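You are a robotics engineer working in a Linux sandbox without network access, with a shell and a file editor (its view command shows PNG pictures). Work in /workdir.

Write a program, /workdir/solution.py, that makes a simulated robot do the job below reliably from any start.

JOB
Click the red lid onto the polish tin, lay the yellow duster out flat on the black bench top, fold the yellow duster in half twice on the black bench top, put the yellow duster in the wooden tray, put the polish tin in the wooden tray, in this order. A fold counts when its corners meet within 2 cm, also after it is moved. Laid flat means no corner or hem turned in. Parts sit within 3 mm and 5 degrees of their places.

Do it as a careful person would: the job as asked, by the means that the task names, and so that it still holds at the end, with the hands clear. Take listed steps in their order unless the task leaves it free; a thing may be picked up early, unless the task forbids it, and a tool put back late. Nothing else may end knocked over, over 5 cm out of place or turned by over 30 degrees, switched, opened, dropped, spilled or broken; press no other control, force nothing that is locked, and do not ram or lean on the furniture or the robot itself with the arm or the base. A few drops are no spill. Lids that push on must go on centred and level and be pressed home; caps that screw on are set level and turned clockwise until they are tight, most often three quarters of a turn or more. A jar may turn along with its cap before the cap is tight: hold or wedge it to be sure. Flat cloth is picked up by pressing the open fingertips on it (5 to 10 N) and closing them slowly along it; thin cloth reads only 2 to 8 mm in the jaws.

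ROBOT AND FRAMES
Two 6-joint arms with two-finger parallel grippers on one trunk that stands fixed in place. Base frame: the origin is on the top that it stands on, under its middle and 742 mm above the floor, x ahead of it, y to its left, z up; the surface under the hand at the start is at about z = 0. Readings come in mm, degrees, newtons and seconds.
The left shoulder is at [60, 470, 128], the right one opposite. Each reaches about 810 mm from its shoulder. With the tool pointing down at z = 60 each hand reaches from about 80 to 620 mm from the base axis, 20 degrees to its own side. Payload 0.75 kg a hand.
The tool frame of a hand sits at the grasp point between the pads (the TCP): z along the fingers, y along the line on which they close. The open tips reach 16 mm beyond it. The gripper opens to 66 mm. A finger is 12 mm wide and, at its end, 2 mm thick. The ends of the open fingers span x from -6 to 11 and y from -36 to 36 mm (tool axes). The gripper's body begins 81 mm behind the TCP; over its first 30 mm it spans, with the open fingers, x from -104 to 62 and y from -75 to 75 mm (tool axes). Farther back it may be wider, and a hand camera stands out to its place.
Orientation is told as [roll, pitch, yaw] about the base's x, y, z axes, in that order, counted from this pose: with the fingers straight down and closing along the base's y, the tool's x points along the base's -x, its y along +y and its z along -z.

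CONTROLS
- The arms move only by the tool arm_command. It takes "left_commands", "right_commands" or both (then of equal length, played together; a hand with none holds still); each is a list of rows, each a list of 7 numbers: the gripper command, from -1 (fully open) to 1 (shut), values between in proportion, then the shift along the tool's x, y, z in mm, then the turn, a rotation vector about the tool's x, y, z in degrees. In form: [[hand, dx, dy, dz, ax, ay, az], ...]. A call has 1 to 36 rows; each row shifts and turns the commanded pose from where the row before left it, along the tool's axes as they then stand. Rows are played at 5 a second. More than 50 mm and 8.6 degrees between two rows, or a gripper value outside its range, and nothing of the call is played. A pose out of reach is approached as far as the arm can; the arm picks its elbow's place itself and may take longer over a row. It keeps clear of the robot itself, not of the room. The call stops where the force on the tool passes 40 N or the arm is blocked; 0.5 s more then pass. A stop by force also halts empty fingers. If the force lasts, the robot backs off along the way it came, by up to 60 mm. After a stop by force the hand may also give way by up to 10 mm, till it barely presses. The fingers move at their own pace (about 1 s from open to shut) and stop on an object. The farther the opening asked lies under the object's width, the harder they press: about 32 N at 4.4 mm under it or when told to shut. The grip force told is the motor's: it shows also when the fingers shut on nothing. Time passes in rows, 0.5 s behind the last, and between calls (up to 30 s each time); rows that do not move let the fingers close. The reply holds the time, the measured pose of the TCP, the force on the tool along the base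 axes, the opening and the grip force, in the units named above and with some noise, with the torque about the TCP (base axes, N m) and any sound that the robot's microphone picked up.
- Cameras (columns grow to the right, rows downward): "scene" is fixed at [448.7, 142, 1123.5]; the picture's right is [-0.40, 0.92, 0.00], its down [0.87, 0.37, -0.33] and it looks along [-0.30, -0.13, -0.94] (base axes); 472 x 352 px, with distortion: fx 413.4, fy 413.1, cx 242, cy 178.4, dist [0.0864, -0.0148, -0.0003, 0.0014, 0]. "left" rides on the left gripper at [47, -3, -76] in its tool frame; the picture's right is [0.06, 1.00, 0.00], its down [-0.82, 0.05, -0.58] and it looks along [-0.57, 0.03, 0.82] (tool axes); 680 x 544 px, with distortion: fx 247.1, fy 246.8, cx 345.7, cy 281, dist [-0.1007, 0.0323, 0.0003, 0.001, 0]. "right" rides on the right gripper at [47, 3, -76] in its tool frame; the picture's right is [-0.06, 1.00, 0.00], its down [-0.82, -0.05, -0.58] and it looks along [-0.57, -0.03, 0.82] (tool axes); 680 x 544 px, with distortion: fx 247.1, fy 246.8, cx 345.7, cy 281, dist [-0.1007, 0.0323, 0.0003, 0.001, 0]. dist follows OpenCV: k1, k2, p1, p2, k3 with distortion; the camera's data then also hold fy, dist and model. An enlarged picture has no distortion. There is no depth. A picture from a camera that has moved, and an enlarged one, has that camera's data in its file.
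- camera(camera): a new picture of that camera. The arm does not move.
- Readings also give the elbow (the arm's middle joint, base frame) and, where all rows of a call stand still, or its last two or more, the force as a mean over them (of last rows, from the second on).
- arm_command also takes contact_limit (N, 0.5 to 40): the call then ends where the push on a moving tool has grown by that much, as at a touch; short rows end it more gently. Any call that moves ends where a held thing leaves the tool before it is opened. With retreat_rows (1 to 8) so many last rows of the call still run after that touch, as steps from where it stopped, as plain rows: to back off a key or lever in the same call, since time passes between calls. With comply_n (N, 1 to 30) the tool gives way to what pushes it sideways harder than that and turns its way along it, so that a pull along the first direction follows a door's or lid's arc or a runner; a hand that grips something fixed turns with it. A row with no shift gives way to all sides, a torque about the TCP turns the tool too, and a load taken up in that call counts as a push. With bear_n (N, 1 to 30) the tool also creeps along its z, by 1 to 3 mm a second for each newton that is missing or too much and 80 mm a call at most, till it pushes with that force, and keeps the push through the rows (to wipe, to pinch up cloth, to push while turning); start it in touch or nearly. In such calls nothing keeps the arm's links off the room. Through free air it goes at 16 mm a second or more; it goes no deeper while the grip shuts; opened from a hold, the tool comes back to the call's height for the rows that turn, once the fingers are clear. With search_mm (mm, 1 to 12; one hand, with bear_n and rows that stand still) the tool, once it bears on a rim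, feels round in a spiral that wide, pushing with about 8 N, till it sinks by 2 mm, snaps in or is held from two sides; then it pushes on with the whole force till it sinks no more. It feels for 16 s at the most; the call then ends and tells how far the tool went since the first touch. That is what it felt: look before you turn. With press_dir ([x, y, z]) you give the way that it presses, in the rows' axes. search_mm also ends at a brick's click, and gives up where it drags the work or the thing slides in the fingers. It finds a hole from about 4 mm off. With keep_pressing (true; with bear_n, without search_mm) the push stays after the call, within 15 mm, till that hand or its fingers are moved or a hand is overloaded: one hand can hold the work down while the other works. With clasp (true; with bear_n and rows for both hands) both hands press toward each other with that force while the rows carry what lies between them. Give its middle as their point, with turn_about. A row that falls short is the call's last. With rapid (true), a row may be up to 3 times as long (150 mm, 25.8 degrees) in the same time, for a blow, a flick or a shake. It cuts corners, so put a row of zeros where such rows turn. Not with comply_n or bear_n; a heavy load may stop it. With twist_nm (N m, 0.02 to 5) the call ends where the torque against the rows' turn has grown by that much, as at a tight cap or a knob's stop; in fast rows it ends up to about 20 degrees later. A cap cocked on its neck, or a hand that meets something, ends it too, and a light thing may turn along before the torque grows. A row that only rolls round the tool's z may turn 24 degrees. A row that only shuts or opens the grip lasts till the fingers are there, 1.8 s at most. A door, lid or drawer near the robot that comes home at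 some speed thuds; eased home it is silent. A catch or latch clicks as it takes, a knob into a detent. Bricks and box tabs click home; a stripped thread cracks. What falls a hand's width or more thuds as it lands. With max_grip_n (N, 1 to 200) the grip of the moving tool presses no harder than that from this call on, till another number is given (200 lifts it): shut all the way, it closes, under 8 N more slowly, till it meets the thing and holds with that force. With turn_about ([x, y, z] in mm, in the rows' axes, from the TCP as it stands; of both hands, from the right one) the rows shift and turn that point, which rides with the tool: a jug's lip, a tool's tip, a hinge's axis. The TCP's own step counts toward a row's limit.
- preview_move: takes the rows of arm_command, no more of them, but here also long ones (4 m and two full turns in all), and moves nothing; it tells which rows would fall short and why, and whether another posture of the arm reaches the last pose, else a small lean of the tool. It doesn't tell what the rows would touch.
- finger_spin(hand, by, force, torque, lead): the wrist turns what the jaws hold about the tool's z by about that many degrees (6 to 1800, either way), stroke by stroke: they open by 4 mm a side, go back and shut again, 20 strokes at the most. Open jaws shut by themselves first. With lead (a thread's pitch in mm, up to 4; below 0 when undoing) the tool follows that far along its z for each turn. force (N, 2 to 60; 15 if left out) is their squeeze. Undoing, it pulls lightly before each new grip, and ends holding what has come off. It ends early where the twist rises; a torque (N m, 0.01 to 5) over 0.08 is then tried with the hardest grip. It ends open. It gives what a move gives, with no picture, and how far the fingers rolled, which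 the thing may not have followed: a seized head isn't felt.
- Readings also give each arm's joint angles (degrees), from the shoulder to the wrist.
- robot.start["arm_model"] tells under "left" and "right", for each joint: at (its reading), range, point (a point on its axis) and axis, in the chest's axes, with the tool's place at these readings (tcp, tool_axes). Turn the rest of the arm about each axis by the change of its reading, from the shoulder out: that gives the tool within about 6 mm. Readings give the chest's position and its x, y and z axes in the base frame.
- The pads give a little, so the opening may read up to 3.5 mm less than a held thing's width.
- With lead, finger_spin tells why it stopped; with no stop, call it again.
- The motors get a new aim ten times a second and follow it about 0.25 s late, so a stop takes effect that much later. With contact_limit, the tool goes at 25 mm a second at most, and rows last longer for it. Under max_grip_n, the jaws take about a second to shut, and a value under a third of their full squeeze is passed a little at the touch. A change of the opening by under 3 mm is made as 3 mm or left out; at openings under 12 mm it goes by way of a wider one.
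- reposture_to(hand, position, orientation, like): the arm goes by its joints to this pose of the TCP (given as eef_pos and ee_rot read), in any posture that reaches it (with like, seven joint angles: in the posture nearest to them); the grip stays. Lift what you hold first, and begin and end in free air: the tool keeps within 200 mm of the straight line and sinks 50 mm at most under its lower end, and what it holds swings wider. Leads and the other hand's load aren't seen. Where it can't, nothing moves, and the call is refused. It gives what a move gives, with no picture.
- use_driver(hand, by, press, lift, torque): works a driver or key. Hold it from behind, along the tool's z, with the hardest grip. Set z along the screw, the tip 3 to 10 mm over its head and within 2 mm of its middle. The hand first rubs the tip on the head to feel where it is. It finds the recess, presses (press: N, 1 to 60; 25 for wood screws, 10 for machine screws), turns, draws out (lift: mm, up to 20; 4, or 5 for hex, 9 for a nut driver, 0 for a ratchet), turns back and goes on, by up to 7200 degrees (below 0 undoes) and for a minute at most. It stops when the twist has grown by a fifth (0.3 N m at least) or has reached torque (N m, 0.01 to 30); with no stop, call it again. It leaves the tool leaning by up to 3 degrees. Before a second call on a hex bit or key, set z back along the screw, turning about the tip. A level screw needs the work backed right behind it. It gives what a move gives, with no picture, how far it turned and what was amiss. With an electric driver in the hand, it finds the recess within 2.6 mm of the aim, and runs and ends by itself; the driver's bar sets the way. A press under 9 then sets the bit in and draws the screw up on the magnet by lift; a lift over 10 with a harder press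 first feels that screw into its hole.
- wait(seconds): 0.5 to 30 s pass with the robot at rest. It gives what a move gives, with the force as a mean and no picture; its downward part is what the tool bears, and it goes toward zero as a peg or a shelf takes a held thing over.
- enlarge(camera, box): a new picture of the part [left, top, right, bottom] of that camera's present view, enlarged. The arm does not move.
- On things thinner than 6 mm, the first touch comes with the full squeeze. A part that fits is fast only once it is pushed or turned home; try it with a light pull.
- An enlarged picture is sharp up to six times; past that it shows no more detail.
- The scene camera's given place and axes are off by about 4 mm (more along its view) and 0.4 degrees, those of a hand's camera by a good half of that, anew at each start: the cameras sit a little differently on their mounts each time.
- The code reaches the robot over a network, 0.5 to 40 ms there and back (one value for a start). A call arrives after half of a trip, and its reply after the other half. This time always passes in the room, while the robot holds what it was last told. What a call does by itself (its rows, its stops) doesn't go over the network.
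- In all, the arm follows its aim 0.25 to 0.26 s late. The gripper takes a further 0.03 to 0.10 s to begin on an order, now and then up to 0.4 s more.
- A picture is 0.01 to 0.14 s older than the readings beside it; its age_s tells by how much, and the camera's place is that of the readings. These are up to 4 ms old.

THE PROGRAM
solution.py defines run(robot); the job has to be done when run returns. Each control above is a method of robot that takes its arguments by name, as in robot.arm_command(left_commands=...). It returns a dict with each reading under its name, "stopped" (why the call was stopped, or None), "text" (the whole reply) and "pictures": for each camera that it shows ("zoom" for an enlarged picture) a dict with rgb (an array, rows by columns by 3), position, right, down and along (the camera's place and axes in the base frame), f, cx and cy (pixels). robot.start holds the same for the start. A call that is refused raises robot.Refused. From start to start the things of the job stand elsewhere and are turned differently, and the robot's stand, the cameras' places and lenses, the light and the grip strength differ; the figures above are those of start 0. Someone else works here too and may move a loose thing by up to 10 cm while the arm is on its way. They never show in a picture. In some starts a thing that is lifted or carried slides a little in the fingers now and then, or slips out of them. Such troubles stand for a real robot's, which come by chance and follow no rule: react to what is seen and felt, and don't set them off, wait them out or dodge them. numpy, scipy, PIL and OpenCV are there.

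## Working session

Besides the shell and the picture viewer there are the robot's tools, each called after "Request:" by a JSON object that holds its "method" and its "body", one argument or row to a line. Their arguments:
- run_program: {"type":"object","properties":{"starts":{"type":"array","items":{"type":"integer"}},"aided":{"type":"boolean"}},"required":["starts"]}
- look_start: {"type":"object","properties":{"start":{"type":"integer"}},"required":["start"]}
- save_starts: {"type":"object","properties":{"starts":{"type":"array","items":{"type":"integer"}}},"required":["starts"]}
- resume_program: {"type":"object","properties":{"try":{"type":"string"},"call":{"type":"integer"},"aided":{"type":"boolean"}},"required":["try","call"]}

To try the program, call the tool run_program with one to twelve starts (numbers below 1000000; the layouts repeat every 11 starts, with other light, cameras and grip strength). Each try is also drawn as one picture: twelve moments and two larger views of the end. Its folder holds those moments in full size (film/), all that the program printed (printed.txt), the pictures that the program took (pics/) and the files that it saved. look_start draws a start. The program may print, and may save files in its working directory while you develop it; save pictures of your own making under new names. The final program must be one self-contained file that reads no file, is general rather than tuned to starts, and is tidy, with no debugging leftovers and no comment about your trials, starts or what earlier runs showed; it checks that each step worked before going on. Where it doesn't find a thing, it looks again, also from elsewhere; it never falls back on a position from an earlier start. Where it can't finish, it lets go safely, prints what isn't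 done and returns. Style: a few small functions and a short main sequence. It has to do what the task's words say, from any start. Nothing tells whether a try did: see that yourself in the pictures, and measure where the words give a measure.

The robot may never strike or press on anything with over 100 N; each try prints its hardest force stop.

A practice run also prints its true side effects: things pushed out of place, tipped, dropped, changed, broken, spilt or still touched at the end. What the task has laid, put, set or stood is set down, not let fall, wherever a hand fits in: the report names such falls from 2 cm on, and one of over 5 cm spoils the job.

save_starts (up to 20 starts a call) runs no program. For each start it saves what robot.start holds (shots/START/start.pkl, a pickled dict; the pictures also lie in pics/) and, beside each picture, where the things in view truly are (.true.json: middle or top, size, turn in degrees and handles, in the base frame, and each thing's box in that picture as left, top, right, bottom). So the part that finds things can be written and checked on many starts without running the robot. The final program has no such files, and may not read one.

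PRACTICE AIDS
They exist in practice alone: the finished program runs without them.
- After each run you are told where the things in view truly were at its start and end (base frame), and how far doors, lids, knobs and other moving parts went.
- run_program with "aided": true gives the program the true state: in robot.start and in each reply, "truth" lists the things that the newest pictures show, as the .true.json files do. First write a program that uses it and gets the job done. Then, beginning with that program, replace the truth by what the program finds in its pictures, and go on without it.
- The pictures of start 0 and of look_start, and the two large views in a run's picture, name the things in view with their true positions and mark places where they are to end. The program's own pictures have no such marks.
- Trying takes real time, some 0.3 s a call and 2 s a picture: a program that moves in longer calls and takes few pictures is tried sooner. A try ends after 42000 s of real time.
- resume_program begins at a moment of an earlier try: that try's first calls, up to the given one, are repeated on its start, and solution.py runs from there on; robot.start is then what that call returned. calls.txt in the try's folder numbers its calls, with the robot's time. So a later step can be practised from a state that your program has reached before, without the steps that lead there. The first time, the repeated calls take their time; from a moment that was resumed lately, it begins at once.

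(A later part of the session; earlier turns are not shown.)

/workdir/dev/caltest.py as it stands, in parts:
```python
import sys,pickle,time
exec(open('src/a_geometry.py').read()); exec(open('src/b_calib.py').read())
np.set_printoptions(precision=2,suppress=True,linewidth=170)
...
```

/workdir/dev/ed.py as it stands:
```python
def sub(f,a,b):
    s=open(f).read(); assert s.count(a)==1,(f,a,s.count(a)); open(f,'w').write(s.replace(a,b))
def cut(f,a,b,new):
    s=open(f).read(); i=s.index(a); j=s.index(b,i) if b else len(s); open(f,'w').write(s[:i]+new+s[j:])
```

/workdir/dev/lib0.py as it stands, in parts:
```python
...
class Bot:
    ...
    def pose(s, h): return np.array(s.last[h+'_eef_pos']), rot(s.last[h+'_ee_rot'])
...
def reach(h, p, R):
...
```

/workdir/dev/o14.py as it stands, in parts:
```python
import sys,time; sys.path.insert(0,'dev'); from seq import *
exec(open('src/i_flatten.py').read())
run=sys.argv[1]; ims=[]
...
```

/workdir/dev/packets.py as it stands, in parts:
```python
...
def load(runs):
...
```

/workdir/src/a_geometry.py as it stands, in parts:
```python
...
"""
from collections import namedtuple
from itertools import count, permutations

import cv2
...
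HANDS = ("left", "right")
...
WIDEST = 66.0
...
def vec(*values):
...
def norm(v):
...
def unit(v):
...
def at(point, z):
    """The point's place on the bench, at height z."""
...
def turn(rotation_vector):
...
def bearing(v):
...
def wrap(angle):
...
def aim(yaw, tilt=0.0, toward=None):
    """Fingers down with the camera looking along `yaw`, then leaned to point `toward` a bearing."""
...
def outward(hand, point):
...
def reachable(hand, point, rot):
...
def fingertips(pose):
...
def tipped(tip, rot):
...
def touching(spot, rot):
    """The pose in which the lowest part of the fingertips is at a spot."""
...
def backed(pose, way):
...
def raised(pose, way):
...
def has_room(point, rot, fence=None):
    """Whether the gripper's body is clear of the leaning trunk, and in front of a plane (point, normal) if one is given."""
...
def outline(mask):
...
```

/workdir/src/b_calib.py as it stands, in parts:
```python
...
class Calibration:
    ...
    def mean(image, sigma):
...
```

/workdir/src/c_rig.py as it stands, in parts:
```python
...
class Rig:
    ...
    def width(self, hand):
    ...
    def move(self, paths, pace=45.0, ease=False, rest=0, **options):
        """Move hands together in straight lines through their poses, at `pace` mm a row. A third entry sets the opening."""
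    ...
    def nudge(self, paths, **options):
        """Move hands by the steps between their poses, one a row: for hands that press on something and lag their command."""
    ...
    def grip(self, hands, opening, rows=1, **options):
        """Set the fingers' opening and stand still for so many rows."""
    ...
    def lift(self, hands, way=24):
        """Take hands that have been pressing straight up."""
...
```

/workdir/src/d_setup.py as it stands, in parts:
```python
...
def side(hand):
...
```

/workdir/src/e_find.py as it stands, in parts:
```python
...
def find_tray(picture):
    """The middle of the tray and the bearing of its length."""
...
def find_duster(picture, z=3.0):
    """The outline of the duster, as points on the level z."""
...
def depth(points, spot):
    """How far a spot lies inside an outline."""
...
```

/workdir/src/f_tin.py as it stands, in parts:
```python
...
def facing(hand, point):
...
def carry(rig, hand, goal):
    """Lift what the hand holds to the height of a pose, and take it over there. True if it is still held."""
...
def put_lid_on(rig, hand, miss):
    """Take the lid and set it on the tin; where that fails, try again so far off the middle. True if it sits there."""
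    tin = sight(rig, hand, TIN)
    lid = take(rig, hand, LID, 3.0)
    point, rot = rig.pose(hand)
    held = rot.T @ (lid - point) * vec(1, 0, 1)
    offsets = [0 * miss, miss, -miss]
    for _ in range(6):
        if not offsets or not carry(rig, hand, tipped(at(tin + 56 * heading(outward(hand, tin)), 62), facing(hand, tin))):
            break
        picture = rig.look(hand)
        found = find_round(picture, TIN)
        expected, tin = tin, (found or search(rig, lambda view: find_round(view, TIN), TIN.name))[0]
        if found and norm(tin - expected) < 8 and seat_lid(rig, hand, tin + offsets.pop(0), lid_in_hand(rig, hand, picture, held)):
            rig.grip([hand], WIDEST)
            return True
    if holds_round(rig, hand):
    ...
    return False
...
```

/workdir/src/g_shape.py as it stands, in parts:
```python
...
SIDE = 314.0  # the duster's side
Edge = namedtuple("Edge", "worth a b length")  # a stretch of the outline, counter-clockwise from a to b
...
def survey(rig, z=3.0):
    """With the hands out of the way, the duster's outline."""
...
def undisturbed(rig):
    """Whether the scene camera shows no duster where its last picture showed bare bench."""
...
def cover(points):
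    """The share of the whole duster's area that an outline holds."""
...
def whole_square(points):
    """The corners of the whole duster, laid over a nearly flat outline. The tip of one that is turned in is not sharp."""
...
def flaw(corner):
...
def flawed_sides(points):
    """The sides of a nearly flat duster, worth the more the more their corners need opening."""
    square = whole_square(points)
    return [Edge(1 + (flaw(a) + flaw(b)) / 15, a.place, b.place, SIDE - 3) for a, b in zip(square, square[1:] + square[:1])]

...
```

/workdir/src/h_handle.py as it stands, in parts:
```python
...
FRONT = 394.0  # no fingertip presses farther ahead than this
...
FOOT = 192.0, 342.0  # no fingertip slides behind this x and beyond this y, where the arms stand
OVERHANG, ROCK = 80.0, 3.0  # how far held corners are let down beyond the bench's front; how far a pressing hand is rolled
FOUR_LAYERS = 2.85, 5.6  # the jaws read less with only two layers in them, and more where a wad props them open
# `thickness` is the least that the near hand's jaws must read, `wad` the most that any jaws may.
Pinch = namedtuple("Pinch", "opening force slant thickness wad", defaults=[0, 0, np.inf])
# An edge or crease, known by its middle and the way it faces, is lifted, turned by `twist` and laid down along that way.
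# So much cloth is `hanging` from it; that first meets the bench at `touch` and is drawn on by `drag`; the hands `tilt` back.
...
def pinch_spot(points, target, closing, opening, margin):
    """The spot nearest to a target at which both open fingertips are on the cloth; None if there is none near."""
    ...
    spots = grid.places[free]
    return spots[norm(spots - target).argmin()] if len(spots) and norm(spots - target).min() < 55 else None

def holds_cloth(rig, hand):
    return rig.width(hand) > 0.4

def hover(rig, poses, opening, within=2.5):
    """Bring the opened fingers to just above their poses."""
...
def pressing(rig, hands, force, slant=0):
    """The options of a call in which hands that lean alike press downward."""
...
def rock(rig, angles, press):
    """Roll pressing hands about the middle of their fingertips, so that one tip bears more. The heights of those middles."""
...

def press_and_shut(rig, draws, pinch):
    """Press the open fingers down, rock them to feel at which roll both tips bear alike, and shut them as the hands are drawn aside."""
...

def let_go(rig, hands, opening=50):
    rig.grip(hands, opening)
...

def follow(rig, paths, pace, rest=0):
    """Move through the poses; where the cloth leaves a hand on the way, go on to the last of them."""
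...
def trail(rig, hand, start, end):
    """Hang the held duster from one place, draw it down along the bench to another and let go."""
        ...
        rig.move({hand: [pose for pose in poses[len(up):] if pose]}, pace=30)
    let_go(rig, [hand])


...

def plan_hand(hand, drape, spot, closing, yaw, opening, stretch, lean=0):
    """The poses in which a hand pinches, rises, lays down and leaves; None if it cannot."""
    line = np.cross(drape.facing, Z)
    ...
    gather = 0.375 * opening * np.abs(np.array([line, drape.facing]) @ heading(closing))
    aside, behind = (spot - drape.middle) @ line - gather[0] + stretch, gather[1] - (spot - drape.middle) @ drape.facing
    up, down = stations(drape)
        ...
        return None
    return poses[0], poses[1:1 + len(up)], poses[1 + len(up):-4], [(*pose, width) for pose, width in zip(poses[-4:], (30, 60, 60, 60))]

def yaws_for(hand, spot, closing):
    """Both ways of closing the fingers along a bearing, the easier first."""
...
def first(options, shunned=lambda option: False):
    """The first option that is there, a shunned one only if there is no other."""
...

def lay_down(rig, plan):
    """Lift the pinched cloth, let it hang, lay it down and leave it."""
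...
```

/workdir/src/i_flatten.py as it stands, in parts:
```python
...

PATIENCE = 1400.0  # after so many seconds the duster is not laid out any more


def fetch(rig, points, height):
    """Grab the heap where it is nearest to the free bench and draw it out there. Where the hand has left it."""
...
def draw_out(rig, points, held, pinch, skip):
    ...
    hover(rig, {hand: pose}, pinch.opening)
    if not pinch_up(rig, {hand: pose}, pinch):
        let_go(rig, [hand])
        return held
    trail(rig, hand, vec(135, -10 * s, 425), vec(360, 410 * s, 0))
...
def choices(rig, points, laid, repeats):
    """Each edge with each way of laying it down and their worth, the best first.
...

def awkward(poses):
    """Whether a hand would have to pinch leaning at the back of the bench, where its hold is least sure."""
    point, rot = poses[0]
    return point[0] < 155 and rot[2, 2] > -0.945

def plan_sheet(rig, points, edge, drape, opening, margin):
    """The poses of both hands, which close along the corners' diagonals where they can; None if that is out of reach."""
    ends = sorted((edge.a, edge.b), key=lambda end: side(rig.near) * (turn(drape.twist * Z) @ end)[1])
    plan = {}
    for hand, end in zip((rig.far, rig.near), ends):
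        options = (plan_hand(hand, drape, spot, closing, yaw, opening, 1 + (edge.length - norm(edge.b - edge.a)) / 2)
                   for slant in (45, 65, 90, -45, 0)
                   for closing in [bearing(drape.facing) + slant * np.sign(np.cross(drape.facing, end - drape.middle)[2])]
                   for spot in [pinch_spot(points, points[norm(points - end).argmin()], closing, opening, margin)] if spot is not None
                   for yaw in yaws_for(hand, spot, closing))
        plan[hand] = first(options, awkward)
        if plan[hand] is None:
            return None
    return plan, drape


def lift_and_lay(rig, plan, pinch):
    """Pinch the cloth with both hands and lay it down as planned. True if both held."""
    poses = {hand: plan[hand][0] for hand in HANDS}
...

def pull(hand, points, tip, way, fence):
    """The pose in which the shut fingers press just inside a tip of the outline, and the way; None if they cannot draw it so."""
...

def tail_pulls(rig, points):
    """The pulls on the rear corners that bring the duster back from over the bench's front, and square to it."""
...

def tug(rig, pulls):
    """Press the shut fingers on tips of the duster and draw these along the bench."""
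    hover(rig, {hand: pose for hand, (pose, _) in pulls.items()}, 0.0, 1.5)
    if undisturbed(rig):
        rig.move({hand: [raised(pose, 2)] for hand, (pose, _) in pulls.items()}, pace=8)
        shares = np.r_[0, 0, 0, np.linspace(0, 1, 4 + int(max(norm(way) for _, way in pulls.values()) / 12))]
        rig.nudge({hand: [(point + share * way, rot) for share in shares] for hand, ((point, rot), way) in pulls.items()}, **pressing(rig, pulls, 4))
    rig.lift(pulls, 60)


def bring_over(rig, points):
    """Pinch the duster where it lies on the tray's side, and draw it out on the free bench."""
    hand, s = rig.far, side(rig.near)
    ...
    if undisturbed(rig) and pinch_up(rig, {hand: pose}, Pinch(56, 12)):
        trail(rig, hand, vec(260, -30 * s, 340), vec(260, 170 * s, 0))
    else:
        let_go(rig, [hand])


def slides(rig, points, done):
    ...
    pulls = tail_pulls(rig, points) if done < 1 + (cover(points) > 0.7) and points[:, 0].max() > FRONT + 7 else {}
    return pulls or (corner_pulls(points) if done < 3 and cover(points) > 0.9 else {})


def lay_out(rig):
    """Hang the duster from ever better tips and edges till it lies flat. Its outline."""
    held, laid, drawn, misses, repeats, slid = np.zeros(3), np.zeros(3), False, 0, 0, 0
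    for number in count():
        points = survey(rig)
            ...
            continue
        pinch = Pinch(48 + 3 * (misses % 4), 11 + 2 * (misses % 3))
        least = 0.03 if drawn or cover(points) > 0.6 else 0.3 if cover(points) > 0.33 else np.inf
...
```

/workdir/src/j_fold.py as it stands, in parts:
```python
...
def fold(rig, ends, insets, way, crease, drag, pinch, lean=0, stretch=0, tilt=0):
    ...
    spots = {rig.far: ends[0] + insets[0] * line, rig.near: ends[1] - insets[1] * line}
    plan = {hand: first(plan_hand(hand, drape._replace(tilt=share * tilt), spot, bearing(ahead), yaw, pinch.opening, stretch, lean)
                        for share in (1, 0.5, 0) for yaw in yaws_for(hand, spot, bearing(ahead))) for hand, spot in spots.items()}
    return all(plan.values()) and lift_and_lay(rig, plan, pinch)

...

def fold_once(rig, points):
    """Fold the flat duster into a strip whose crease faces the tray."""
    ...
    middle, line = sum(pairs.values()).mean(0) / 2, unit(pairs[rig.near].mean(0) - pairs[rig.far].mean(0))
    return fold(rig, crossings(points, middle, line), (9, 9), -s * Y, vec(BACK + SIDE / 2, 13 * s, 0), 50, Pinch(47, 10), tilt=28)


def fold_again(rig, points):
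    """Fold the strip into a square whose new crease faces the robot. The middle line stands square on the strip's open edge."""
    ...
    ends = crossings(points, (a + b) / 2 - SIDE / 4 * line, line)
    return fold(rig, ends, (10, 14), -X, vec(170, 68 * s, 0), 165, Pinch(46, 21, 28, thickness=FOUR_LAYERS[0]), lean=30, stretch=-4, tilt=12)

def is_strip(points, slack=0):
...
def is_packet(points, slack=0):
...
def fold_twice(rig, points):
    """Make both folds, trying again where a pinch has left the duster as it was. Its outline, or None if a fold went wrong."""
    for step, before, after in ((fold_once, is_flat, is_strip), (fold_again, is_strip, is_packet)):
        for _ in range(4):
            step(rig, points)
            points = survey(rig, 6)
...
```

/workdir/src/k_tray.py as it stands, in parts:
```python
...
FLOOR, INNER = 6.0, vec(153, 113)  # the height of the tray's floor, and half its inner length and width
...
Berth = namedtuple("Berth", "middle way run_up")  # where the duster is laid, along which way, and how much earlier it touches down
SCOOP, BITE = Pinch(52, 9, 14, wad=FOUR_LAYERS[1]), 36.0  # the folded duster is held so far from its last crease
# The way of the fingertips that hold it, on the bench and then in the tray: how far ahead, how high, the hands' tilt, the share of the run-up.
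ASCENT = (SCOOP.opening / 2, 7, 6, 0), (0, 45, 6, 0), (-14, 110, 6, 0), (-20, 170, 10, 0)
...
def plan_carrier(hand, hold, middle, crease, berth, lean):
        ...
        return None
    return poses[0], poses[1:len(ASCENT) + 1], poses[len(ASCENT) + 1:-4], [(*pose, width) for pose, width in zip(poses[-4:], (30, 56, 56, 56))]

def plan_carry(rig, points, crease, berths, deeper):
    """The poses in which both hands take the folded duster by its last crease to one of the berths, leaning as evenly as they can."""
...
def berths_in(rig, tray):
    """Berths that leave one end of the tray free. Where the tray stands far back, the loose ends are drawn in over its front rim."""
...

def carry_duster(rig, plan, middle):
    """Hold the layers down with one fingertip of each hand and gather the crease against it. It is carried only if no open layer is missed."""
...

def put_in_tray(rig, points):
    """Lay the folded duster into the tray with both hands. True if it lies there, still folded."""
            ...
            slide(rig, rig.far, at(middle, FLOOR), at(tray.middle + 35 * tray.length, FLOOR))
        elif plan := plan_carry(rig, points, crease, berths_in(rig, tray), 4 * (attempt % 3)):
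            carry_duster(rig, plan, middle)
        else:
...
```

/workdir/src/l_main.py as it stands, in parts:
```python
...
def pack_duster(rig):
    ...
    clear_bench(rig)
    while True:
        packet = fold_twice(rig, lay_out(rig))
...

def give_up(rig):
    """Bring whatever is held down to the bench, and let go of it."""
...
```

```bash
cd /workdir && cat > /tmp/e1.py <<'EOF'
import sys; sys.path.insert(0,'dev')
from ed import *
sub('src/a_geometry.py','from collections import namedtuple\n','from collections import namedtuple\nfrom functools import partial\n')
H='src/h_handle.py'
cut(H,'FOUR_LAYERS = 2.85','# An edge or crease','''EMPTY, FOUR_LAYERS = 0.7, (2.85, 5.6)  # what jaws read without cloth; they read less with two layers, more where a wad props them open
# All jaws must read more than `thinnest`, and those of the near hand lie within `layers`. The fingers press till they are `gap` apart.
Pinch = namedtuple("Pinch", "opening force slant thinnest layers gap", defaults=[0, EMPTY, (0, np.inf), 0])
# A hand's poses. Where the edge that it takes may have `slack`, `wider` gives its plan for a place so much farther out.
Plan = namedtuple("Plan", "pinch up down away wider slack", defaults=[None, 0])
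''')
sub(H,'return rig.width(hand) > 0.4','return rig.width(hand) > EMPTY')
sub(H,'return spots[norm(spots - target).argmin()] if','return at(spots[norm(spots - target).argmin()], target[2]) if')
cut(H,'def press_and_shut','def let_go','''def slide_fingers(rig, draws, before, after, press):
    """Change the opening of pressing fingers, while each hand is drawn along so that one of its fingertips stays where it is."""
    steps = ((0, 0), (0.25, 0), (0.45, 0.2), (0.65, 0.4), (0.85, 0.6), (1, 1), (1, 1))
    rig.nudge({hand: [(point + way * draw * (before - after) / 2, rot, before + share * (after - before)) for way, share in steps]
               for hand, draw in draws.items() for point, rot in [rig.pose(hand)]}, **press)


def press_and_shut(rig, draws, pinch):
    """Press the open fingers down, rock them to feel at which roll both tips bear alike, and shut them."""
    press = pressing(rig, draws, pinch.force, pinch.slant)
    rig.grip(draws, pinch.opening, 5, keep_pressing=True, **press)
    one, another = (rock(rig, dict.fromkeys(draws, angle), press) for angle in (ROCK, -2 * ROCK))
    rock(rig, dict(zip(draws, ROCK - np.clip(np.degrees((one - another) / (pinch.opening + 2)), -ROCK, ROCK))), press)
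    slide_fingers(rig, draws, pinch.opening, pinch.gap, press)
    if pinch.force > 15:
        rig.grip(draws, pinch.gap, 6, **{**press, "bear_n": 4})


def shut_higher(rig, hands, gap):
    """Raise the fingertips off the cloth that lies flat, and shut them on what stands up between them."""
    rig.move({hand: [(*pose, gap), (*raised(pose, 7), gap), (*raised(pose, 7), 0.0)] for hand in hands for pose in [rig.pose(hand)]}, pace=4, rest=3)


def pinch_up(rig, poses, pinch, middle=None):
    """From just above, pinch the cloth and lift it a little. True if the hands hold it well; else it is put back and smoothed out.

    So as not to drag the cloth, a fingertip that is nearer to its middle is kept still: the hand moves inward as the fingers shut.
    """
    rig.move({hand: [raised(pose, 3)] for hand, pose in poses.items()}, pace=8)
    middle = np.mean([point for point, _ in poses.values()], 0) if middle is None else middle
    draws = {hand: np.clip((middle - point) @ rot[:, 1] / (0.7 * norm(middle - point) + 1), -1, 1) * rot[:, 1] for hand, (point, rot) in poses.items()}
    alike = np.ptp([rot[2] for _, rot in poses.values()], axis=0).max() < 0.3
    for group in [draws] if alike else [{hand: draw} for hand, draw in draws.items()]:
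        press_and_shut(rig, group, pinch)
    if pinch.gap:
        shut_higher(rig, poses, pinch.gap)
    if propped := [hand for hand in poses if rig.width(hand) > pinch.layers[1]]:
        shut_higher(rig, propped, max(map(rig.width, propped)) + 6)
    rig.lift(poses)
    if min(map(rig.width, poses)) > pinch.thinnest and pinch.layers[0] < rig.width(rig.near) < pinch.layers[1]:
        return True
    rig.move({hand: [(at(rig.pose(hand)[0], point[2] + 4), rot)] for hand, (point, rot) in poses.items()}, pace=8)
    slide_fingers(rig, draws, 0, pinch.opening, pressing(rig, poses, 2))
    rig.lift(poses)
    return False


''')
cut(H,'def let_go','def follow','')
sub(H,'    let_go(rig, [hand])\n','    rig.grip([hand], 50)\n    rig.move({hand: [backed(rig.pose(hand), 70)]}, pace=25)\n')
sub(H,'''def plan_hand(hand, drape, spot, closing, yaw, opening, stretch, lean=0):
    """The poses in which a hand pinches, rises, lays down and leaves; None if it cannot."""''','''def plan_hand(hand, drape, spot, closing, yaw, opening, stretch, further=0, lean=0):
    """The poses in which a hand pinches, rises, lays down and leaves; None if it cannot."""''')
sub(H,'- gather[0] + stretch, gather[1]','- gather[0] + stretch + further, gather[1]')
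sub(H,'''    return poses[0], poses[1:1 + len(up)], poses[1 + len(up):-4], [(*pose, width) for pose, width in zip(poses[-4:], (30, 60, 60, 60))]''',
'''    return Plan(poses[0], poses[1:1 + len(up)], poses[1 + len(up):-4], [(*pose, width) for pose, width in zip(poses[-4:], (30, 60, 60, 60))],
                partial(plan_hand, hand, drape, spot, closing, yaw, opening, stretch))''')
cut(H,'def lay_down',None,'''def tauten(rig, hand, plan):
    """Draw a hand outward till the held edge is taut. Its plan for that width."""
    start, widest = fingertips(rig.pose(hand)), first(plan.wider(share * plan.slack) for share in (1, 0.6, 0.3))
    if widest is None:
        return plan
    rig.move({hand: [(rig.pose(hand)[0] + 5 * side(hand) * Y, rig.pose(hand)[1])]})
    rig.move({hand: widest.up[-1:]}, pace=10, contact_limit=7)
    return plan.wider(max(0, norm(fingertips(rig.pose(hand)) - start) - 4)) or plan


def lay_down(rig, plans):
    """Lift the pinched cloth, let it hang, lay it down and leave it."""
    follow(rig, {hand: plan.up for hand, plan in plans.items()}, 35, rest=3)
    if plans[rig.near].slack > 15 and all(holds_cloth(rig, hand) for hand in HANDS):
        plans[rig.near] = tauten(rig, rig.near, plans[rig.near])
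    follow(rig, {hand: plan.down for hand, plan in plans.items()}, 24)
    rig.move({hand: plan.away for hand, plan in plans.items()}, pace=16)


def lift_and_lay(rig, plans, pinch, middle=None):
    """Pinch the cloth with both hands and lay it down as planned. True if both held."""
    poses = {hand: plans[hand].pinch for hand in HANDS}
    hover(rig, poses, pinch.opening, 1.5)
    held = undisturbed(rig) and pinch_up(rig, poses, pinch, middle)
    if held:
        lay_down(rig, plans)
    return held
''')
F='src/i_flatten.py'
cut(F,'def lift_and_lay','def pull','')
sub(F,'''    if not pinch_up(rig, {hand: pose}, pinch):
        let_go(rig, [hand])
''','''    if not pinch_up(rig, {hand: pose}, pinch):
''')
sub(F,'''        trail(rig, hand, vec(260, -30 * s, 340), vec(260, 170 * s, 0))
    else:
        let_go(rig, [hand])
''','''        trail(rig, hand, vec(260, -30 * s, 340), vec(260, 170 * s, 0))
''')
sub(F,'def awkward(poses):','def awkward(plan):'); sub(F,'point, rot = poses[0]','point, rot = plan.pinch')
cut(F,'def plan_sheet','def pull','''def plan_sheet(rig, points, edge, drape, opening, margin):
    """The plans of both hands, which close along the corners' diagonals where they can; None if that is out of reach."""
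    ends = sorted((edge.a, edge.b), key=lambda end: side(rig.near) * (turn(drape.twist * Z) @ end)[1])
    plans = {}
    for hand, end in zip((rig.far, rig.near), ends):
        options = (plan_hand(hand, drape, spot, closing, yaw, opening, 1 + (edge.length - norm(edge.b - edge.a)) / 2)
                   for slant in (45, 65, 90, -45, 0)
                   for closing in [bearing(drape.facing) + slant * np.sign(np.cross(drape.facing, end - drape.middle)[2])]
                   for spot in [pinch_spot(points, points[norm(points - end).argmin()], closing, opening, margin)] if spot is not None
                   for yaw in yaws_for(hand, spot, closing))
        plan = first(options, awkward)
        if plan is None:
            return None
        plans[hand] = plan._replace(slack=SIDE - 3 - edge.length)
    return plans, drape


''')
cut(F,'def pull','def tail_pulls','''def slidable(start, end):
    """Whether a fingertip can be pressed down at one spot and slid to another."""
    return start[0] < FRONT and not any(x < FOOT[0] and abs(y) > FOOT[1] for x, y, _ in np.linspace(start, end, 20))


def first_pull(hand, poses, way, opening, fence):
    return first(Pull((point, rot), way, opening) for point, rot in poses
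                 if all(has_room(p, rot, fence) and reachable(hand, p, rot) for p in (point, point + way, point - 60 * rot[:, 2])))


def pull(hand, points, tip, way, fence):
    """The pull in which the shut fingers draw a tip of the outline along a way; None if they cannot."""
    spot = tip + 10 * unit(points[norm(points - tip) < 16].mean(0) - tip)
    poses = (touching(spot, aim(yaw, lean)) for lean in LEANS for yaw in outward(hand, spot + way) + vec(0, 45, -45, 90, -90))
    return first_pull(hand, poses, way, 0.0, fence) if slidable(spot, spot + way) else None


def stroke(hand, corner, fence):
    """The pull in which one fingertip holds the cloth down while the other, a little raised, sweeps a curled corner outward."""
    spot, roll = corner.place - (WIDEST + 2) * corner.out, turn(ROCK * np.cross(corner.out, Z))
    poses = (touching(spot, roll @ aim(yaw, lean)) for lean in LEANS for yaw in yaws_for(hand, spot, bearing(corner.out)))
    return first_pull(hand, poses, WIDEST / 2 * corner.out, WIDEST, fence) if slidable(spot, corner.place) else None


def corner_pulls(points, done):
    """For each hand, a pull or stroke for its corner that lies farthest short of its place; none if much is turned in."""
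    square, found = whole_square(points), {}
    middle = np.mean([corner.place for corner in square], 0)
    if all(norm(corner.place - corner.tip) < (55 if corner.sharp else 33) for corner in square):
        for corner in sorted((corner for corner in square if flaw(corner) > (10 if corner.sharp and done < 2 else 15)), key=flaw):
            hand = "left" if corner.out[1] > 0 else "right"
            fence, way = (middle, side(hand) * Y), corner.place - corner.tip + 8 * corner.out
            option = pull(hand, points, corner.tip, way, fence) if corner.sharp and done != 2 else stroke(hand, corner, fence)
            found.update({hand: option} if option else {})
    return found


''')
cut(F,'def tug','def bring_over','''def tug(rig, pulls):
    """Press the shut fingers on the duster and draw them along the bench."""
    hover(rig, {hand: pose for hand, (pose, *_) in pulls.items()}, 0.0, 1.5)
    if undisturbed(rig):
        rig.move({hand: [raised(pose, 2)] for hand, (pose, *_) in pulls.items()}, pace=8)
        shares = np.r_[0, 0, 0, np.linspace(0, 1, 4 + int(max(norm(way) for _, way, _ in pulls.values()) / 12)), 1]
        rig.nudge({hand: [(point + share * way, rot, before * opening) for share, before in zip(shares, np.r_[0, shares])]
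                   for hand, ((point, rot), way, opening) in pulls.items()}, **pressing(rig, pulls, 4))
    rig.lift(pulls, 60)


''')
sub(F,'(corner_pulls(points) if done < 3 and','(corner_pulls(points, done) if done < 4 and')
sub(F,'laid out any more\n','''laid out any more
LEANS = sorted(range(-48, 49, 6), key=abs)
Pull = namedtuple("Pull", "pose way opening")  # shut fingers press in a pose, and open so far while they are drawn along a way
''')
sub(F,'''def lay_out(rig):
    """Hang the duster from ever better tips and edges till it lies flat. Its outline."""''','''def lay_out(rig, lifts):
    """Hang the duster, which has had so many lifts, from ever better tips and edges till it lies flat. Its outline."""''')
sub(F,'for number in count():','for number in count(lifts):')
sub(F,'Pinch(48 + 3 * (misses % 4), 11 + 2 * (misses % 3))','Pinch(48 + 3 * (misses % 4), 11 + 2 * (misses % 3), thinnest=EMPTY if misses else 1.65)')
sub('src/g_shape.py','worth the more the more their corners need opening."""','worth the more the better their corners lie: turned-in corners open as they trail."""')
sub('src/g_shape.py','Edge(1 + (flaw(a) + flaw(b)) / 15,','Edge(0.2 + np.exp(-(flaw(a) + flaw(b)) / 40),')
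J='src/j_fold.py'
sub(J,'''    plan = {hand: first(plan_hand(hand, drape._replace(tilt=share * tilt), spot, bearing(ahead), yaw, pinch.opening, stretch, lean)
                        for share in (1, 0.5, 0) for yaw in yaws_for(hand, spot, bearing(ahead))) for hand, spot in spots.items()}
    return all(plan.values()) and lift_and_lay(rig, plan, pinch)''','''    plans = {hand: first(plan_hand(hand, drape._replace(tilt=share * tilt), spot, bearing(ahead), yaw, pinch.opening, stretch, lean=lean)
                         for share in (1, 0.5, 0) for yaw in yaws_for(hand, spot, bearing(ahead))) for hand, spot in spots.items()}
    return all(plans.values()) and lift_and_lay(rig, plans, pinch)''')
sub(J,'def fold_once(rig, points):','def fold_once(rig, points, wider):'); sub(J,'Pinch(47, 10), tilt=28','Pinch(47 + wider, 10), tilt=28')
sub(J,'def fold_again(rig, points):','def fold_again(rig, points, wider):'); sub(J,'Pinch(46, 21, 28, thickness=FOUR_LAYERS[0])','Pinch(46 + wider, 21, 28, layers=(FOUR_LAYERS[0], np.inf))')
sub(J,'''        for _ in range(4):
            step(rig, points)''','''        for wider in (0, 4, 8, 2):
            step(rig, points, wider)''')
open(J,'a').write('''

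def unfold(rig):
    """Undo the folds, the last one first, by lifting the top layer by its hem. How often the duster was lifted."""
    lifts = 0
    for wider in (0, 3, 6):
        points = survey(rig, 6)
        points += FLOOR * Z * (points[:, 1].mean() * side(rig.far) > 60)
        hem, pinch = X if cover(points) < 0.31 else side(rig.near) * Y, Pinch(48 + wider, 10)
        found = cover(points) < 0.8 and first(plan_sheet(rig, points, edge, drape, pinch.opening, 12)
                                              for _, edge, drape in choices(rig, points, np.zeros(3), 0)[:12] if drape.facing @ hem > 0.8)
        if not found:
            break
        lifts += lift_and_lay(rig, found[0], pinch)
    return lifts
''')
K='src/k_tray.py'
sub(K,'Pinch(52, 9, 14, wad=FOUR_LAYERS[1])','Pinch(52, 9, 14, layers=FOUR_LAYERS, gap=20)')
sub(K,'    return poses[0], poses[1:len(ASCENT) + 1], poses[len(ASCENT) + 1:-4], [(*pose, width) for pose, width in zip(poses[-4:], (30, 56, 56, 56))]',
 '    return Plan(poses[0], poses[1:len(ASCENT) + 1], poses[len(ASCENT) + 1:-4], [(*pose, width) for pose, width in zip(poses[-4:], (30, 56, 56, 56))])')
cut(K,'def carry_duster','def put_in_tray','')
sub(K,'''        elif plan := plan_carry(rig, points, crease, berths_in(rig, tray), 4 * (attempt % 3)):
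            carry_duster(rig, plan, middle)''','''        elif plans := plan_carry(rig, points, crease, berths_in(rig, tray), 4 * (attempt % 3)):
            lift_and_lay(rig, plans, SCOOP, middle)''')
cut('src/l_main.py','    while True:','def give_up','''    lifts = 0
    while True:
        packet = fold_twice(rig, lay_out(rig, lifts))
        if packet is not None and put_in_tray(rig, packet):
            return
        lifts = unfold(rig)


''')
EOF
python3 /tmp/e1.py && cat src/[a-y]_*.py > /tmp/all.py && python3 -m pyflakes /tmp/all.py 2>&1 | head; grep -n "let_go" src/*.py
cat > /tmp/lidpath.py <<'EOF'
import sys; sys.path.insert(0,'dev')
from packets import *
import json
for d in sorted(glob.glob('shots/*'),key=lambda x:int(x.split('/')[1]))[:22]:
    T={t['name']:t for t in json.load(open(d+'/pics/000_scene.true.json'))['things']}
    st=pickle.load(open(d+'/start.pkl','rb')); pic={**st['pictures']['scene'],'camera':'scene'}
    try: lid,tin=[vec(*T[n]['centre']) for n in ('polish tin lid','polish tin')]
    except KeyError: print(d,'missing'); continue
    pts=find_duster(pic); tr=find_tray(pic); n=int(d.split('/')[1]); hand='left' if n%11==7 else 'right'
    seg=np.linspace(lid,tin,20)
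    print(n,n%11,'lid',lid[:2],'tin',tin[:2],'dist',round(norm((lid-tin)[:2])),'rel bearing',round(wrap(bearing(lid-tin)-outward(hand,tin))),'duster clear',None if pts is None else round(min(-depth(pts,p) for p in seg)),'tray y',tr and round(tr[0][1]))
EOF
python3 /tmp/lidpath.py
```

```text
python3.13: No module named pyflakes
0 0 lid [ 351. -390.] tin [ 277. -281.] dist 132 rel bearing -97 duster clear 376 tray y 226
1 1 lid [ 255. -461.] tin [ 333. -314.] dist 166 rel bearing -148 duster clear 452 tray y 222
2 2 lid [ 280. -232.] tin [ 290. -128.] dist 104 rel bearing -152 duster clear 353 tray y 214
3 3 lid [ 325. -465.] tin [ 287. -219.] dist 249 rel bearing -129 duster clear 417 tray y 214
4 4 lid [ 216. -525.] tin [ 314. -193.] dist 346 rel bearing -154 duster clear 400 tray y 182
5 5 lid [ 269. -383.] tin [ 343. -540.] dist 174 rel bearing 129 duster clear 384 tray y 238
6 6 lid [ 300. -333.] tin [ 251. -212.] dist 131 rel bearing -121 duster clear 392 tray y 222
7 7 lid [ 64. 254.] tin [100. 133.] dist 126 rel bearing -170 duster clear 334 tray y -250
8 8 lid [ 313. -189.] tin [ 337. -382.] dist 194 rel bearing 79 duster clear 405 tray y 218
9 9 lid [ 295. -422.] tin [ 309. -303.] dist 120 rel bearing -131 duster clear 426 tray y 222
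10 10 lid [ 268. -511.] tin [ 343. -267.] dist 255 rel bearing -143 duster clear 481 tray y 262
11 0 lid [ 351. -390.] tin [ 277. -281.] dist 132 rel bearing -97 duster clear 381 tray y 238
12 1 lid [ 254. -461.] tin [ 333. -314.] dist 167 rel bearing -148 duster clear 469 tray y 230
13 2 lid [ 280. -231.] tin [ 290. -128.] dist 103 rel bearing -152 duster clear 359 tray y 222
14 3 lid [ 325. -465.] tin [ 287. -219.] dist 249 rel bearing -129 duster clear 416 tray y 218
15 4 lid [ 216. -525.] tin [ 315. -193.] dist 346 rel bearing -154 duster clear 392 tray y 174
16 5 lid [ 269. -383.] tin [ 343. -540.] dist 174 rel bearing 129 duster clear 400 tray y 250
17 6 lid [ 300. -333.] tin [ 251. -212.] dist 131 rel bearing -121 duster clear 383 tray y 222
18 7 lid [ 64. 254.] tin [100. 133.] dist 126 rel bearing -170 duster clear 315 tray y -254
19 8 lid [ 314. -189.] tin [ 338. -382.] dist 194 rel bearing 80 duster clear 399 tray y 218
```

```bash
cd /workdir && diff -rq src old/src_053; grep -n "let_go\|def unfold\|def tauten\|def stroke" src/*.py; cat src/[a-y]_*.py > /tmp/all.py && python3 -m py_compile /tmp/all.py && echo compiled
```

```text
Files src/a_geometry.py and old/src_053/a_geometry.py differ
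Files src/g_shape.py and old/src_053/g_shape.py differ
Files src/h_handle.py and old/src_053/h_handle.py differ
Files src/i_flatten.py and old/src_053/i_flatten.py differ
Files src/j_fold.py and old/src_053/j_fold.py differ
Files src/k_tray.py and old/src_053/k_tray.py differ
Files src/l_main.py and old/src_053/l_main.py differ
src/h_handle.py:179:def tauten(rig, hand, plan):
src/i_flatten.py:119:def stroke(hand, corner, fence):
src/j_fold.py:61:def unfold(rig):
compiled
```

```bash
cd /workdir && python3 - <<'EOF'
import sys; sys.path.insert(0,'dev')
from ed import *
sub('src/f_tin.py','''    offsets = [0 * miss, miss, -miss]
''','''    offsets = [0 * miss, miss, -miss]
    carry(rig, hand, tipped(at(tin + 90 * unit(at(lid - tin, 0)), 14), facing(hand, tin)))
''')
EOF
cat > /tmp/u1.py <<'EOF'
import sys,time; sys.path.insert(0,'dev')
from packets import *
np.set_printoptions(precision=0,suppress=True)
class R: pass
for d in sorted(glob.glob('runs/053_start*')+glob.glob('runs/049_start*')):
    n=int(d.split('start')[1]); rig=R(); rig.near,rig.far=HANDS if n%11==7 else HANDS[::-1]; last=None
    for f in sorted(glob.glob(d+'/t_*lie.pkl')):
        pts,tr=pickle.load(open(f,'rb'))[:2]
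        kind='strip' if is_strip(pts,15) else 'packet' if is_packet(pts,30) else None
        if not kind or (last is not None and norm(pts.mean(0)-last)<3): continue
        last=pts.mean(0)
        points=pts+FLOOR*Z*(pts[:,1].mean()*side(rig.far)>60); hem=X if cover(points)<0.31 else side(rig.near)*Y; t=time.time()
        ch=[(w,e,dr) for w,e,dr in choices(rig,points,np.zeros(3),0)[:12] if dr.facing@hem>0.8]
        found=first(plan_sheet(rig,points,e,dr,48,12) for _,e,dr in ch)
        print(d[5:],kind,pts.mean(0)[:2],'choices',[(round(e.length),round(dr.twist),int(dr.drag)) for _,e,dr in ch][:4],'->',found and (round(found[1].twist),[(fingertips(p.pinch)[:2],round(np.degrees(np.arccos(-p.pinch[1][2,2]))),round(bearing(p.pinch[1][:,1]))) for p in found[0].values()]),round(time.time()-t,1))
EOF
python3 /tmp/u1.py
```

```text
049_start200 strip [233. -95.] choices [(311, -92, 70), (311, 88, 24), (280, -117, 70), (280, 63, 24)] -> (-92, [(array([ 116., -146.]), 20, 47), (array([ 358., -134.]), 0, 137)]) 0.2
049_start200 packet [256. -66.] choices [(154, 4, 24)] -> (4, [(array([298., -16.]), 30, -4), (array([ 294., -121.]), 28, 176)]) 0.1
049_start200 packet [270. 206.] choices [] -> None 0.0
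049_start200 strip [231. -95.] choices [(305, -90, 70), (305, 90, 24), (298, -89, 70), (298, 91, 24)] -> (-90, [(array([ 117., -139.]), 16, 25), (array([ 357., -136.]), 0, 135)]) 0.1
049_start200 packet [259. -68.] choices [(163, -4, 24)] -> (-4, [(array([292., -11.]), 28, 4), (array([ 297., -119.]), 28, -176)]) 0.1
049_start201 strip [235. -94.] choices [(311, -90, 70), (311, 90, 24)] -> (-90, [(array([ 115., -138.]), 18, 45), (array([ 360., -135.]), 0, 135)]) 0.0
049_start201 packet [256. -76.] choices [(164, 1, 24), (179, 10, 24)] -> (1, [(array([294., -18.]), 28, -1), (array([ 292., -129.]), 26, 179)]) 0.1
049_start201 packet [118. 226.] choices [(152, 0, 24)] -> (0, [(array([150., 289.]), 6, -180), (array([155., 178.]), 28, -180)]) 0.2
049_start201 packet [157. 186.] choices [(150, -2, 24)] -> (-2, [(array([188., 235.]), 32, 2), (array([196., 142.]), 30, -178)]) 0.1
049_start201 packet [166. 181.] choices [(145, -1, 24)] -> None 0.0
049_start203 strip [231. -91.] choices [(311, -91, 70), (311, 89, 24), (280, -115, 70), (280, 65, 24)] -> (-91, [(array([ 115., -135.]), 20, 46), (array([ 354., -134.]), 0, 136)]) 0.3
049_start203 packet [258. -68.] choices [(145, -3, 24), (161, 2, 24)] -> (-3, [(array([297., -15.]), 30, 3), (array([ 301., -114.]), 30, -177)]) 0.1
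049_start203 packet [215. 263.] choices [(140, -9, 24), (162, -4, 24), (147, -4, 24)] -> (-4, [(array([241., 319.]), 32, 4), (array([244., 221.]), 40, -176)]) 0.2
049_start203 packet [274. 226.] choices [] -> None 0.0
049_start204 strip [236. -91.] choices [(315, -91, 70), (315, 89, 24)] -> (-91, [(array([ 116., -142.]), 18, 46), (array([ 358., -129.]), 0, 136)]) 0.0
049_start204 packet [261. -76.] choices [(153, 3, 24), (165, 15, 24)] -> (3, [(array([304., -25.]), 30, -3), (array([ 298., -127.]), 28, 177)]) 0.1
049_start204 packet [116. 233.] choices [(155, -4, 24)] -> (-4, [(array([149., 293.]), 8, -176), (array([155., 185.]), 28, -176)]) 0.2
049_start204 packet [158. 189.] choices [(157, 5, 24)] -> (5, [(array([190., 231.]), 36, -5), (array([181., 142.]), 28, 175)]) 0.1
049_start204 packet [165. 183.] choices [(155, 7, 24)] -> None 0.0
049_start206 strip [237. -99.] choices [(311, -92, 70), (311, 88, 24)] -> (-92, [(array([ 120., -150.]), 20, 47), (array([ 362., -136.]), 0, 137)]) 0.2
049_start206 packet [260. -64.] choices [(151, 0, 24)] -> (0, [(array([298., -11.]), 28, 0), (array([ 300., -112.]), 30, -180)]) 0.1
049_start206 packet [173. 218.] choices [(137, -3, 24), (150, -15, 24)] -> (-3, [(array([212., 267.]), 32, 3), (array([218., 180.]), 32, -177)]) 0.1
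049_start206 packet [214. 179.] choices [(147, 1, 24)] -> (1, [(array([249., 228.]), 34, -1), (array([251., 140.]), 30, 179)]) 0.1
049_start206 packet [226. 175.] choices [(138, 6, 24)] -> (6, [(array([265., 206.]), 42, -6), (array([253., 144.]), 32, 174)]) 0.1
049_start207 strip [237. -91.] choices [(311, -92, 70), (311, 88, 24), (280, -117, 70), (280, 63, 24)] -> (-92, [(array([ 118., -140.]), 20, 47), (array([ 360., -133.]), 0, 137)]) 0.3
049_start207 packet [265. -73.] choices [(155, 14, 24), (138, -15, 24)] -> (14, [(array([303., -37.]), 30, -14), (array([ 282., -134.]), 28, 166)]) 0.1
049_start207 packet [252. 241.] choices [(157, -7, 24)] -> (-7, [(array([274., 300.]), 30, 7), (array([290., 202.]), 40, -173)]) 0.1
049_start207 packet [297. 204.] choices [(149, -10, 24)] -> (-10, [(array([323., 257.]), 34, 10), (array([337., 173.]), 40, -170)]) 0.1
049_start208 strip [237. -95.] choices [(311, -92, 70), (311, 88, 24), (280, -117, 70), (280, 63, 24)] -> (-92, [(array([ 118., -147.]), 20, 47), (array([ 361., -133.]), 0, 137)]) 0.3
049_start208 packet [259. -67.] choices [(158, 2, 24)] -> (2, [(array([300., -15.]), 30, -2), (array([ 297., -122.]), 26, 178)]) 0.1
049_start208 strip [236. -94.] choices [(311, -91, 70), (311, 89, 24)] -> (-91, [(array([ 117., -145.]), 18, 46), (array([ 359., -137.]), 0, 136)]) 0.0
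049_start208 packet [258. -65.] choices [(138, -7, 24), (142, 1, 24), (159, 3, 24)] -> (-7, [(array([297., -14.]), 32, 7), (array([308., -99.]), 32, -173)]) 0.1
049_start209 strip [234. -97.] choices [(311, -94, 70), (311, 86, 24), (280, -117, 70), (280, 63, 24)] -> (-94, [(array([ 120., -145.]), 20, 49), (array([ 361., -130.]), 0, 139)]) 0.3
049_start209 packet [257. -73.] choices [(154, 2, 24)] -> (2, [(array([299., -23.]), 30, -2), (array([ 295., -128.]), 28, 178)]) 0.1
049_start209 packet [260. 230.] choices [(149, -8, 24), (157, 1, 24)] -> (-8, [(array([296., 275.]), 32, 8), (array([303., 188.]), 38, -172)]) 0.1
049_start209 packet [295. 191.] choices [(147, -6, 24)] -> (-6, [(array([331., 240.]), 32, 6), (array([339., 149.]), 32, -174)]) 0.1
049_start209 packet [301. 183.] choices [(138, -4, 24), (140, -16, 24)] -> (-4, [(array([338., 221.]), 38, 4), (array([340., 149.]), 32, -176)]) 0.1
049_start210 strip [235. -96.] choices [(311, -91, 70), (311, 89, 24)] -> (-91, [(array([ 121., -145.]), 22, 46), (array([ 359., -137.]), 0, 136)]) 0.3
049_start210 packet [259. -66.] choices [(156, 2, 24), (168, -7, 24)] -> (2, [(array([300., -16.]), 28, -2), (array([ 297., -121.]), 28, 178)]) 0.1
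049_start210 strip [ 283. -283.] choices [] -> None 0.0
049_start212 strip [238. -99.] choices [(311, -91, 70), (311, 89, 24)] -> (-91, [(array([ 117., -146.]), 16, 46), (array([ 362., -137.]), 0, 136)]) 0.0
049_start212 packet [258. -71.] choices [(151, -3, 24), (165, 3, 24)] -> (-3, [(array([296., -21.]), 30, 3), (array([ 298., -121.]), 28, -177)]) 0.1
049_start212 packet [114. 221.] choices [(148, 11, 24), (168, -10, 24)] -> (11, [(array([158., 263.]), 30, -11), (array([142., 168.]), 30, 169)]) 0.1
049_start212 packet [152. 191.] choices [(144, 7, 24), (144, -19, 24), (159, -10, 24)] -> (7, [(array([188., 234.]), 32, -7), (array([182., 144.]), 32, 173)]) 0.1
049_start212 packet [166. 180.] choices [(143, -12, 24), (147, 18, 24), (137, 14, 24)] -> (-12, [(array([181., 223.]), 32, 12), (array([194., 139.]), 34, -168)]) 0.1
053_start103 strip [ 236. -102.] choices [(311, -93, 70), (311, 87, 24)] -> (-93, [(array([ 119., -151.]), 20, 48), (array([ 359., -134.]), 0, 138)]) 0.2
053_start103 packet [263. -74.] choices [(145, 2, 24), (161, 8, 24)] -> (2, [(array([303., -24.]), 32, -2), (array([ 302., -120.]), 28, 178)]) 0.1
053_start103 packet [247. 176.] choices [(159, 4, 24)] -> (4, [(array([289., 231.]), 26, -4), (array([279., 118.]), 26, 176)]) 0.1
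053_start105 strip [237. -98.] choices [(310, -94, 70), (310, 86, 24), (280, -120, 70), (280, 60, 24)] -> (-94, [(array([ 121., -152.]), 18, 49), (array([ 358., -135.]), 0, 139)]) 0.0
053_start105 packet [267. -64.] choices [(149, -2, 24), (165, 2, 24)] -> (-2, [(array([304.,  -9.]), 32, 2), (array([ 306., -112.]), 26, -178)]) 0.1
053_start105 packet [277. -59.] choices [(168, -4, 24), (149, 1, 24), (152, -8, 24)] -> (-4, [(array([312.,  -4.]), 30, 4), (array([ 317., -106.]), 28, -176)]) 0.1
053_start105 packet [149. 221.] choices [(166, 2, 24), (148, 6, 24)] -> (2, [(array([182., 276.]), 26, -2), (array([179., 166.]), 28, 178)]) 0.1
053_start107 strip [ 232. -288.] choices [(311, -53, 70), (315, -69, 70), (315, 111, 24)] -> (-53, [(array([ 124., -253.]), 40, 8), (array([ 312., -384.]), 0, 98)]) 0.2
053_start107 strip [ 156. -182.] choices [] -> None 0.0
053_start117 strip [237.  98.] choices [(311, 91, 70), (311, -89, 24)] -> (91, [(array([117., 148.]), 18, 134), (array([362., 137.]), 0, 44)]) 0.0
053_start117 packet [268.  68.] choices [(158, -1, 24)] -> (-1, [(array([305.,  15.]), 30, -179), (array([304., 118.]), 28, 1)]) 0.1
053_start117 packet [ 232. -238.] choices [(159, -1, 24)] -> (-1, [(array([ 266., -292.]), 28, -179), (array([ 265., -185.]), 30, 1)]) 0.1
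053_start200 strip [ 234. -102.] choices [(311, -93, 70), (311, 87, 24)] -> (-93, [(array([ 117., -157.]), 18, 48), (array([ 360., -139.]), 0, 138)]) 0.0
053_start200 packet [261. -69.] choices [(172, 3, 24), (149, 8, 24)] -> (3, [(array([303., -23.]), 30, -3), (array([ 294., -125.]), 28, 177)]) 0.1
053_start200 packet [267. -66.] choices [(152, 3, 24), (167, -2, 24)] -> (3, [(array([305., -15.]), 28, -3), (array([ 305., -118.]), 30, 177)]) 0.1
053_start200 packet [240. 201.] choices [(157, 11, 24), (176, 3, 24), (160, 4, 24)] -> (11, [(array([287., 241.]), 28, -11), (array([271., 138.]), 30, 169)]) 0.1
053_start203 strip [239. -98.] choices [(311, -91, 70), (311, 89, 24), (280, -66, 70), (280, 114, 24)] -> (-91, [(array([ 121., -149.]), 18, 46), (array([ 363., -138.]), 0, 136)]) 0.0
053_start208 strip [ 237. -100.] choices [(311, -93, 70), (311, 87, 24)] -> (-93, [(array([ 119., -153.]), 20, 48), (array([ 364., -136.]), 0, 138)]) 0.2
053_start208 packet [264. -66.] choices [(140, -7, 24), (156, 3, 24)] -> (-7, [(array([301., -12.]), 30, 7), (array([ 312., -104.]), 32, -173)]) 0.1
053_start208 packet [190. 242.] choices [(145, -8, 24), (151, -17, 24), (166, 7, 24), (150, 4, 24)] -> (-8, [(array([224., 287.]), 32, 8), (array([236., 197.]), 32, -172)]) 0.1
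053_start210 strip [ 236. -125.] choices [(275, -96, 70), (275, 84, 24), (209, -101, 70), (209, 79, 24)] -> (-96, [(array([ 139., -187.]), 32, 51), (array([ 337., -177.]), 14, 141)]) 0.3
053_start210 strip [ 235. -102.] choices [(311, -93, 70), (311, 87, 24), (314, -97, 70), (314, 83, 24)] -> (-93, [(array([ 117., -154.]), 18, 48), (array([ 357., -141.]), 0, 138)]) 0.0
053_start210 packet [262. -67.] choices [(158, -3, 24), (137, 4, 24), (170, 2, 24)] -> (-3, [(array([298., -25.]), 34, 3), (array([ 289., -120.]), 26, -177)]) 0.1
053_start210 packet [167. 225.] choices [(172, -4, 24)] -> (-4, [(array([204., 280.]), 28, 4), (array([206., 167.]), 26, -176)]) 0.1
053_start212 strip [ 237. -112.] choices [(311, -92, 70), (311, 88, 24)] -> (-92, [(array([ 120., -165.]), 20, 47), (array([ 360., -150.]), 0, 137)]) 0.3
053_start212 packet [253. -64.] choices [(155, -3, 24)] -> (-3, [(array([292., -10.]), 30, 3), (array([ 295., -113.]), 28, -177)]) 0.1
053_start212 packet [133. 219.] choices [(161, 7, 24)] -> (7, [(array([176., 268.]), 28, -7), (array([165., 164.]), 28, 173)]) 0.1
```

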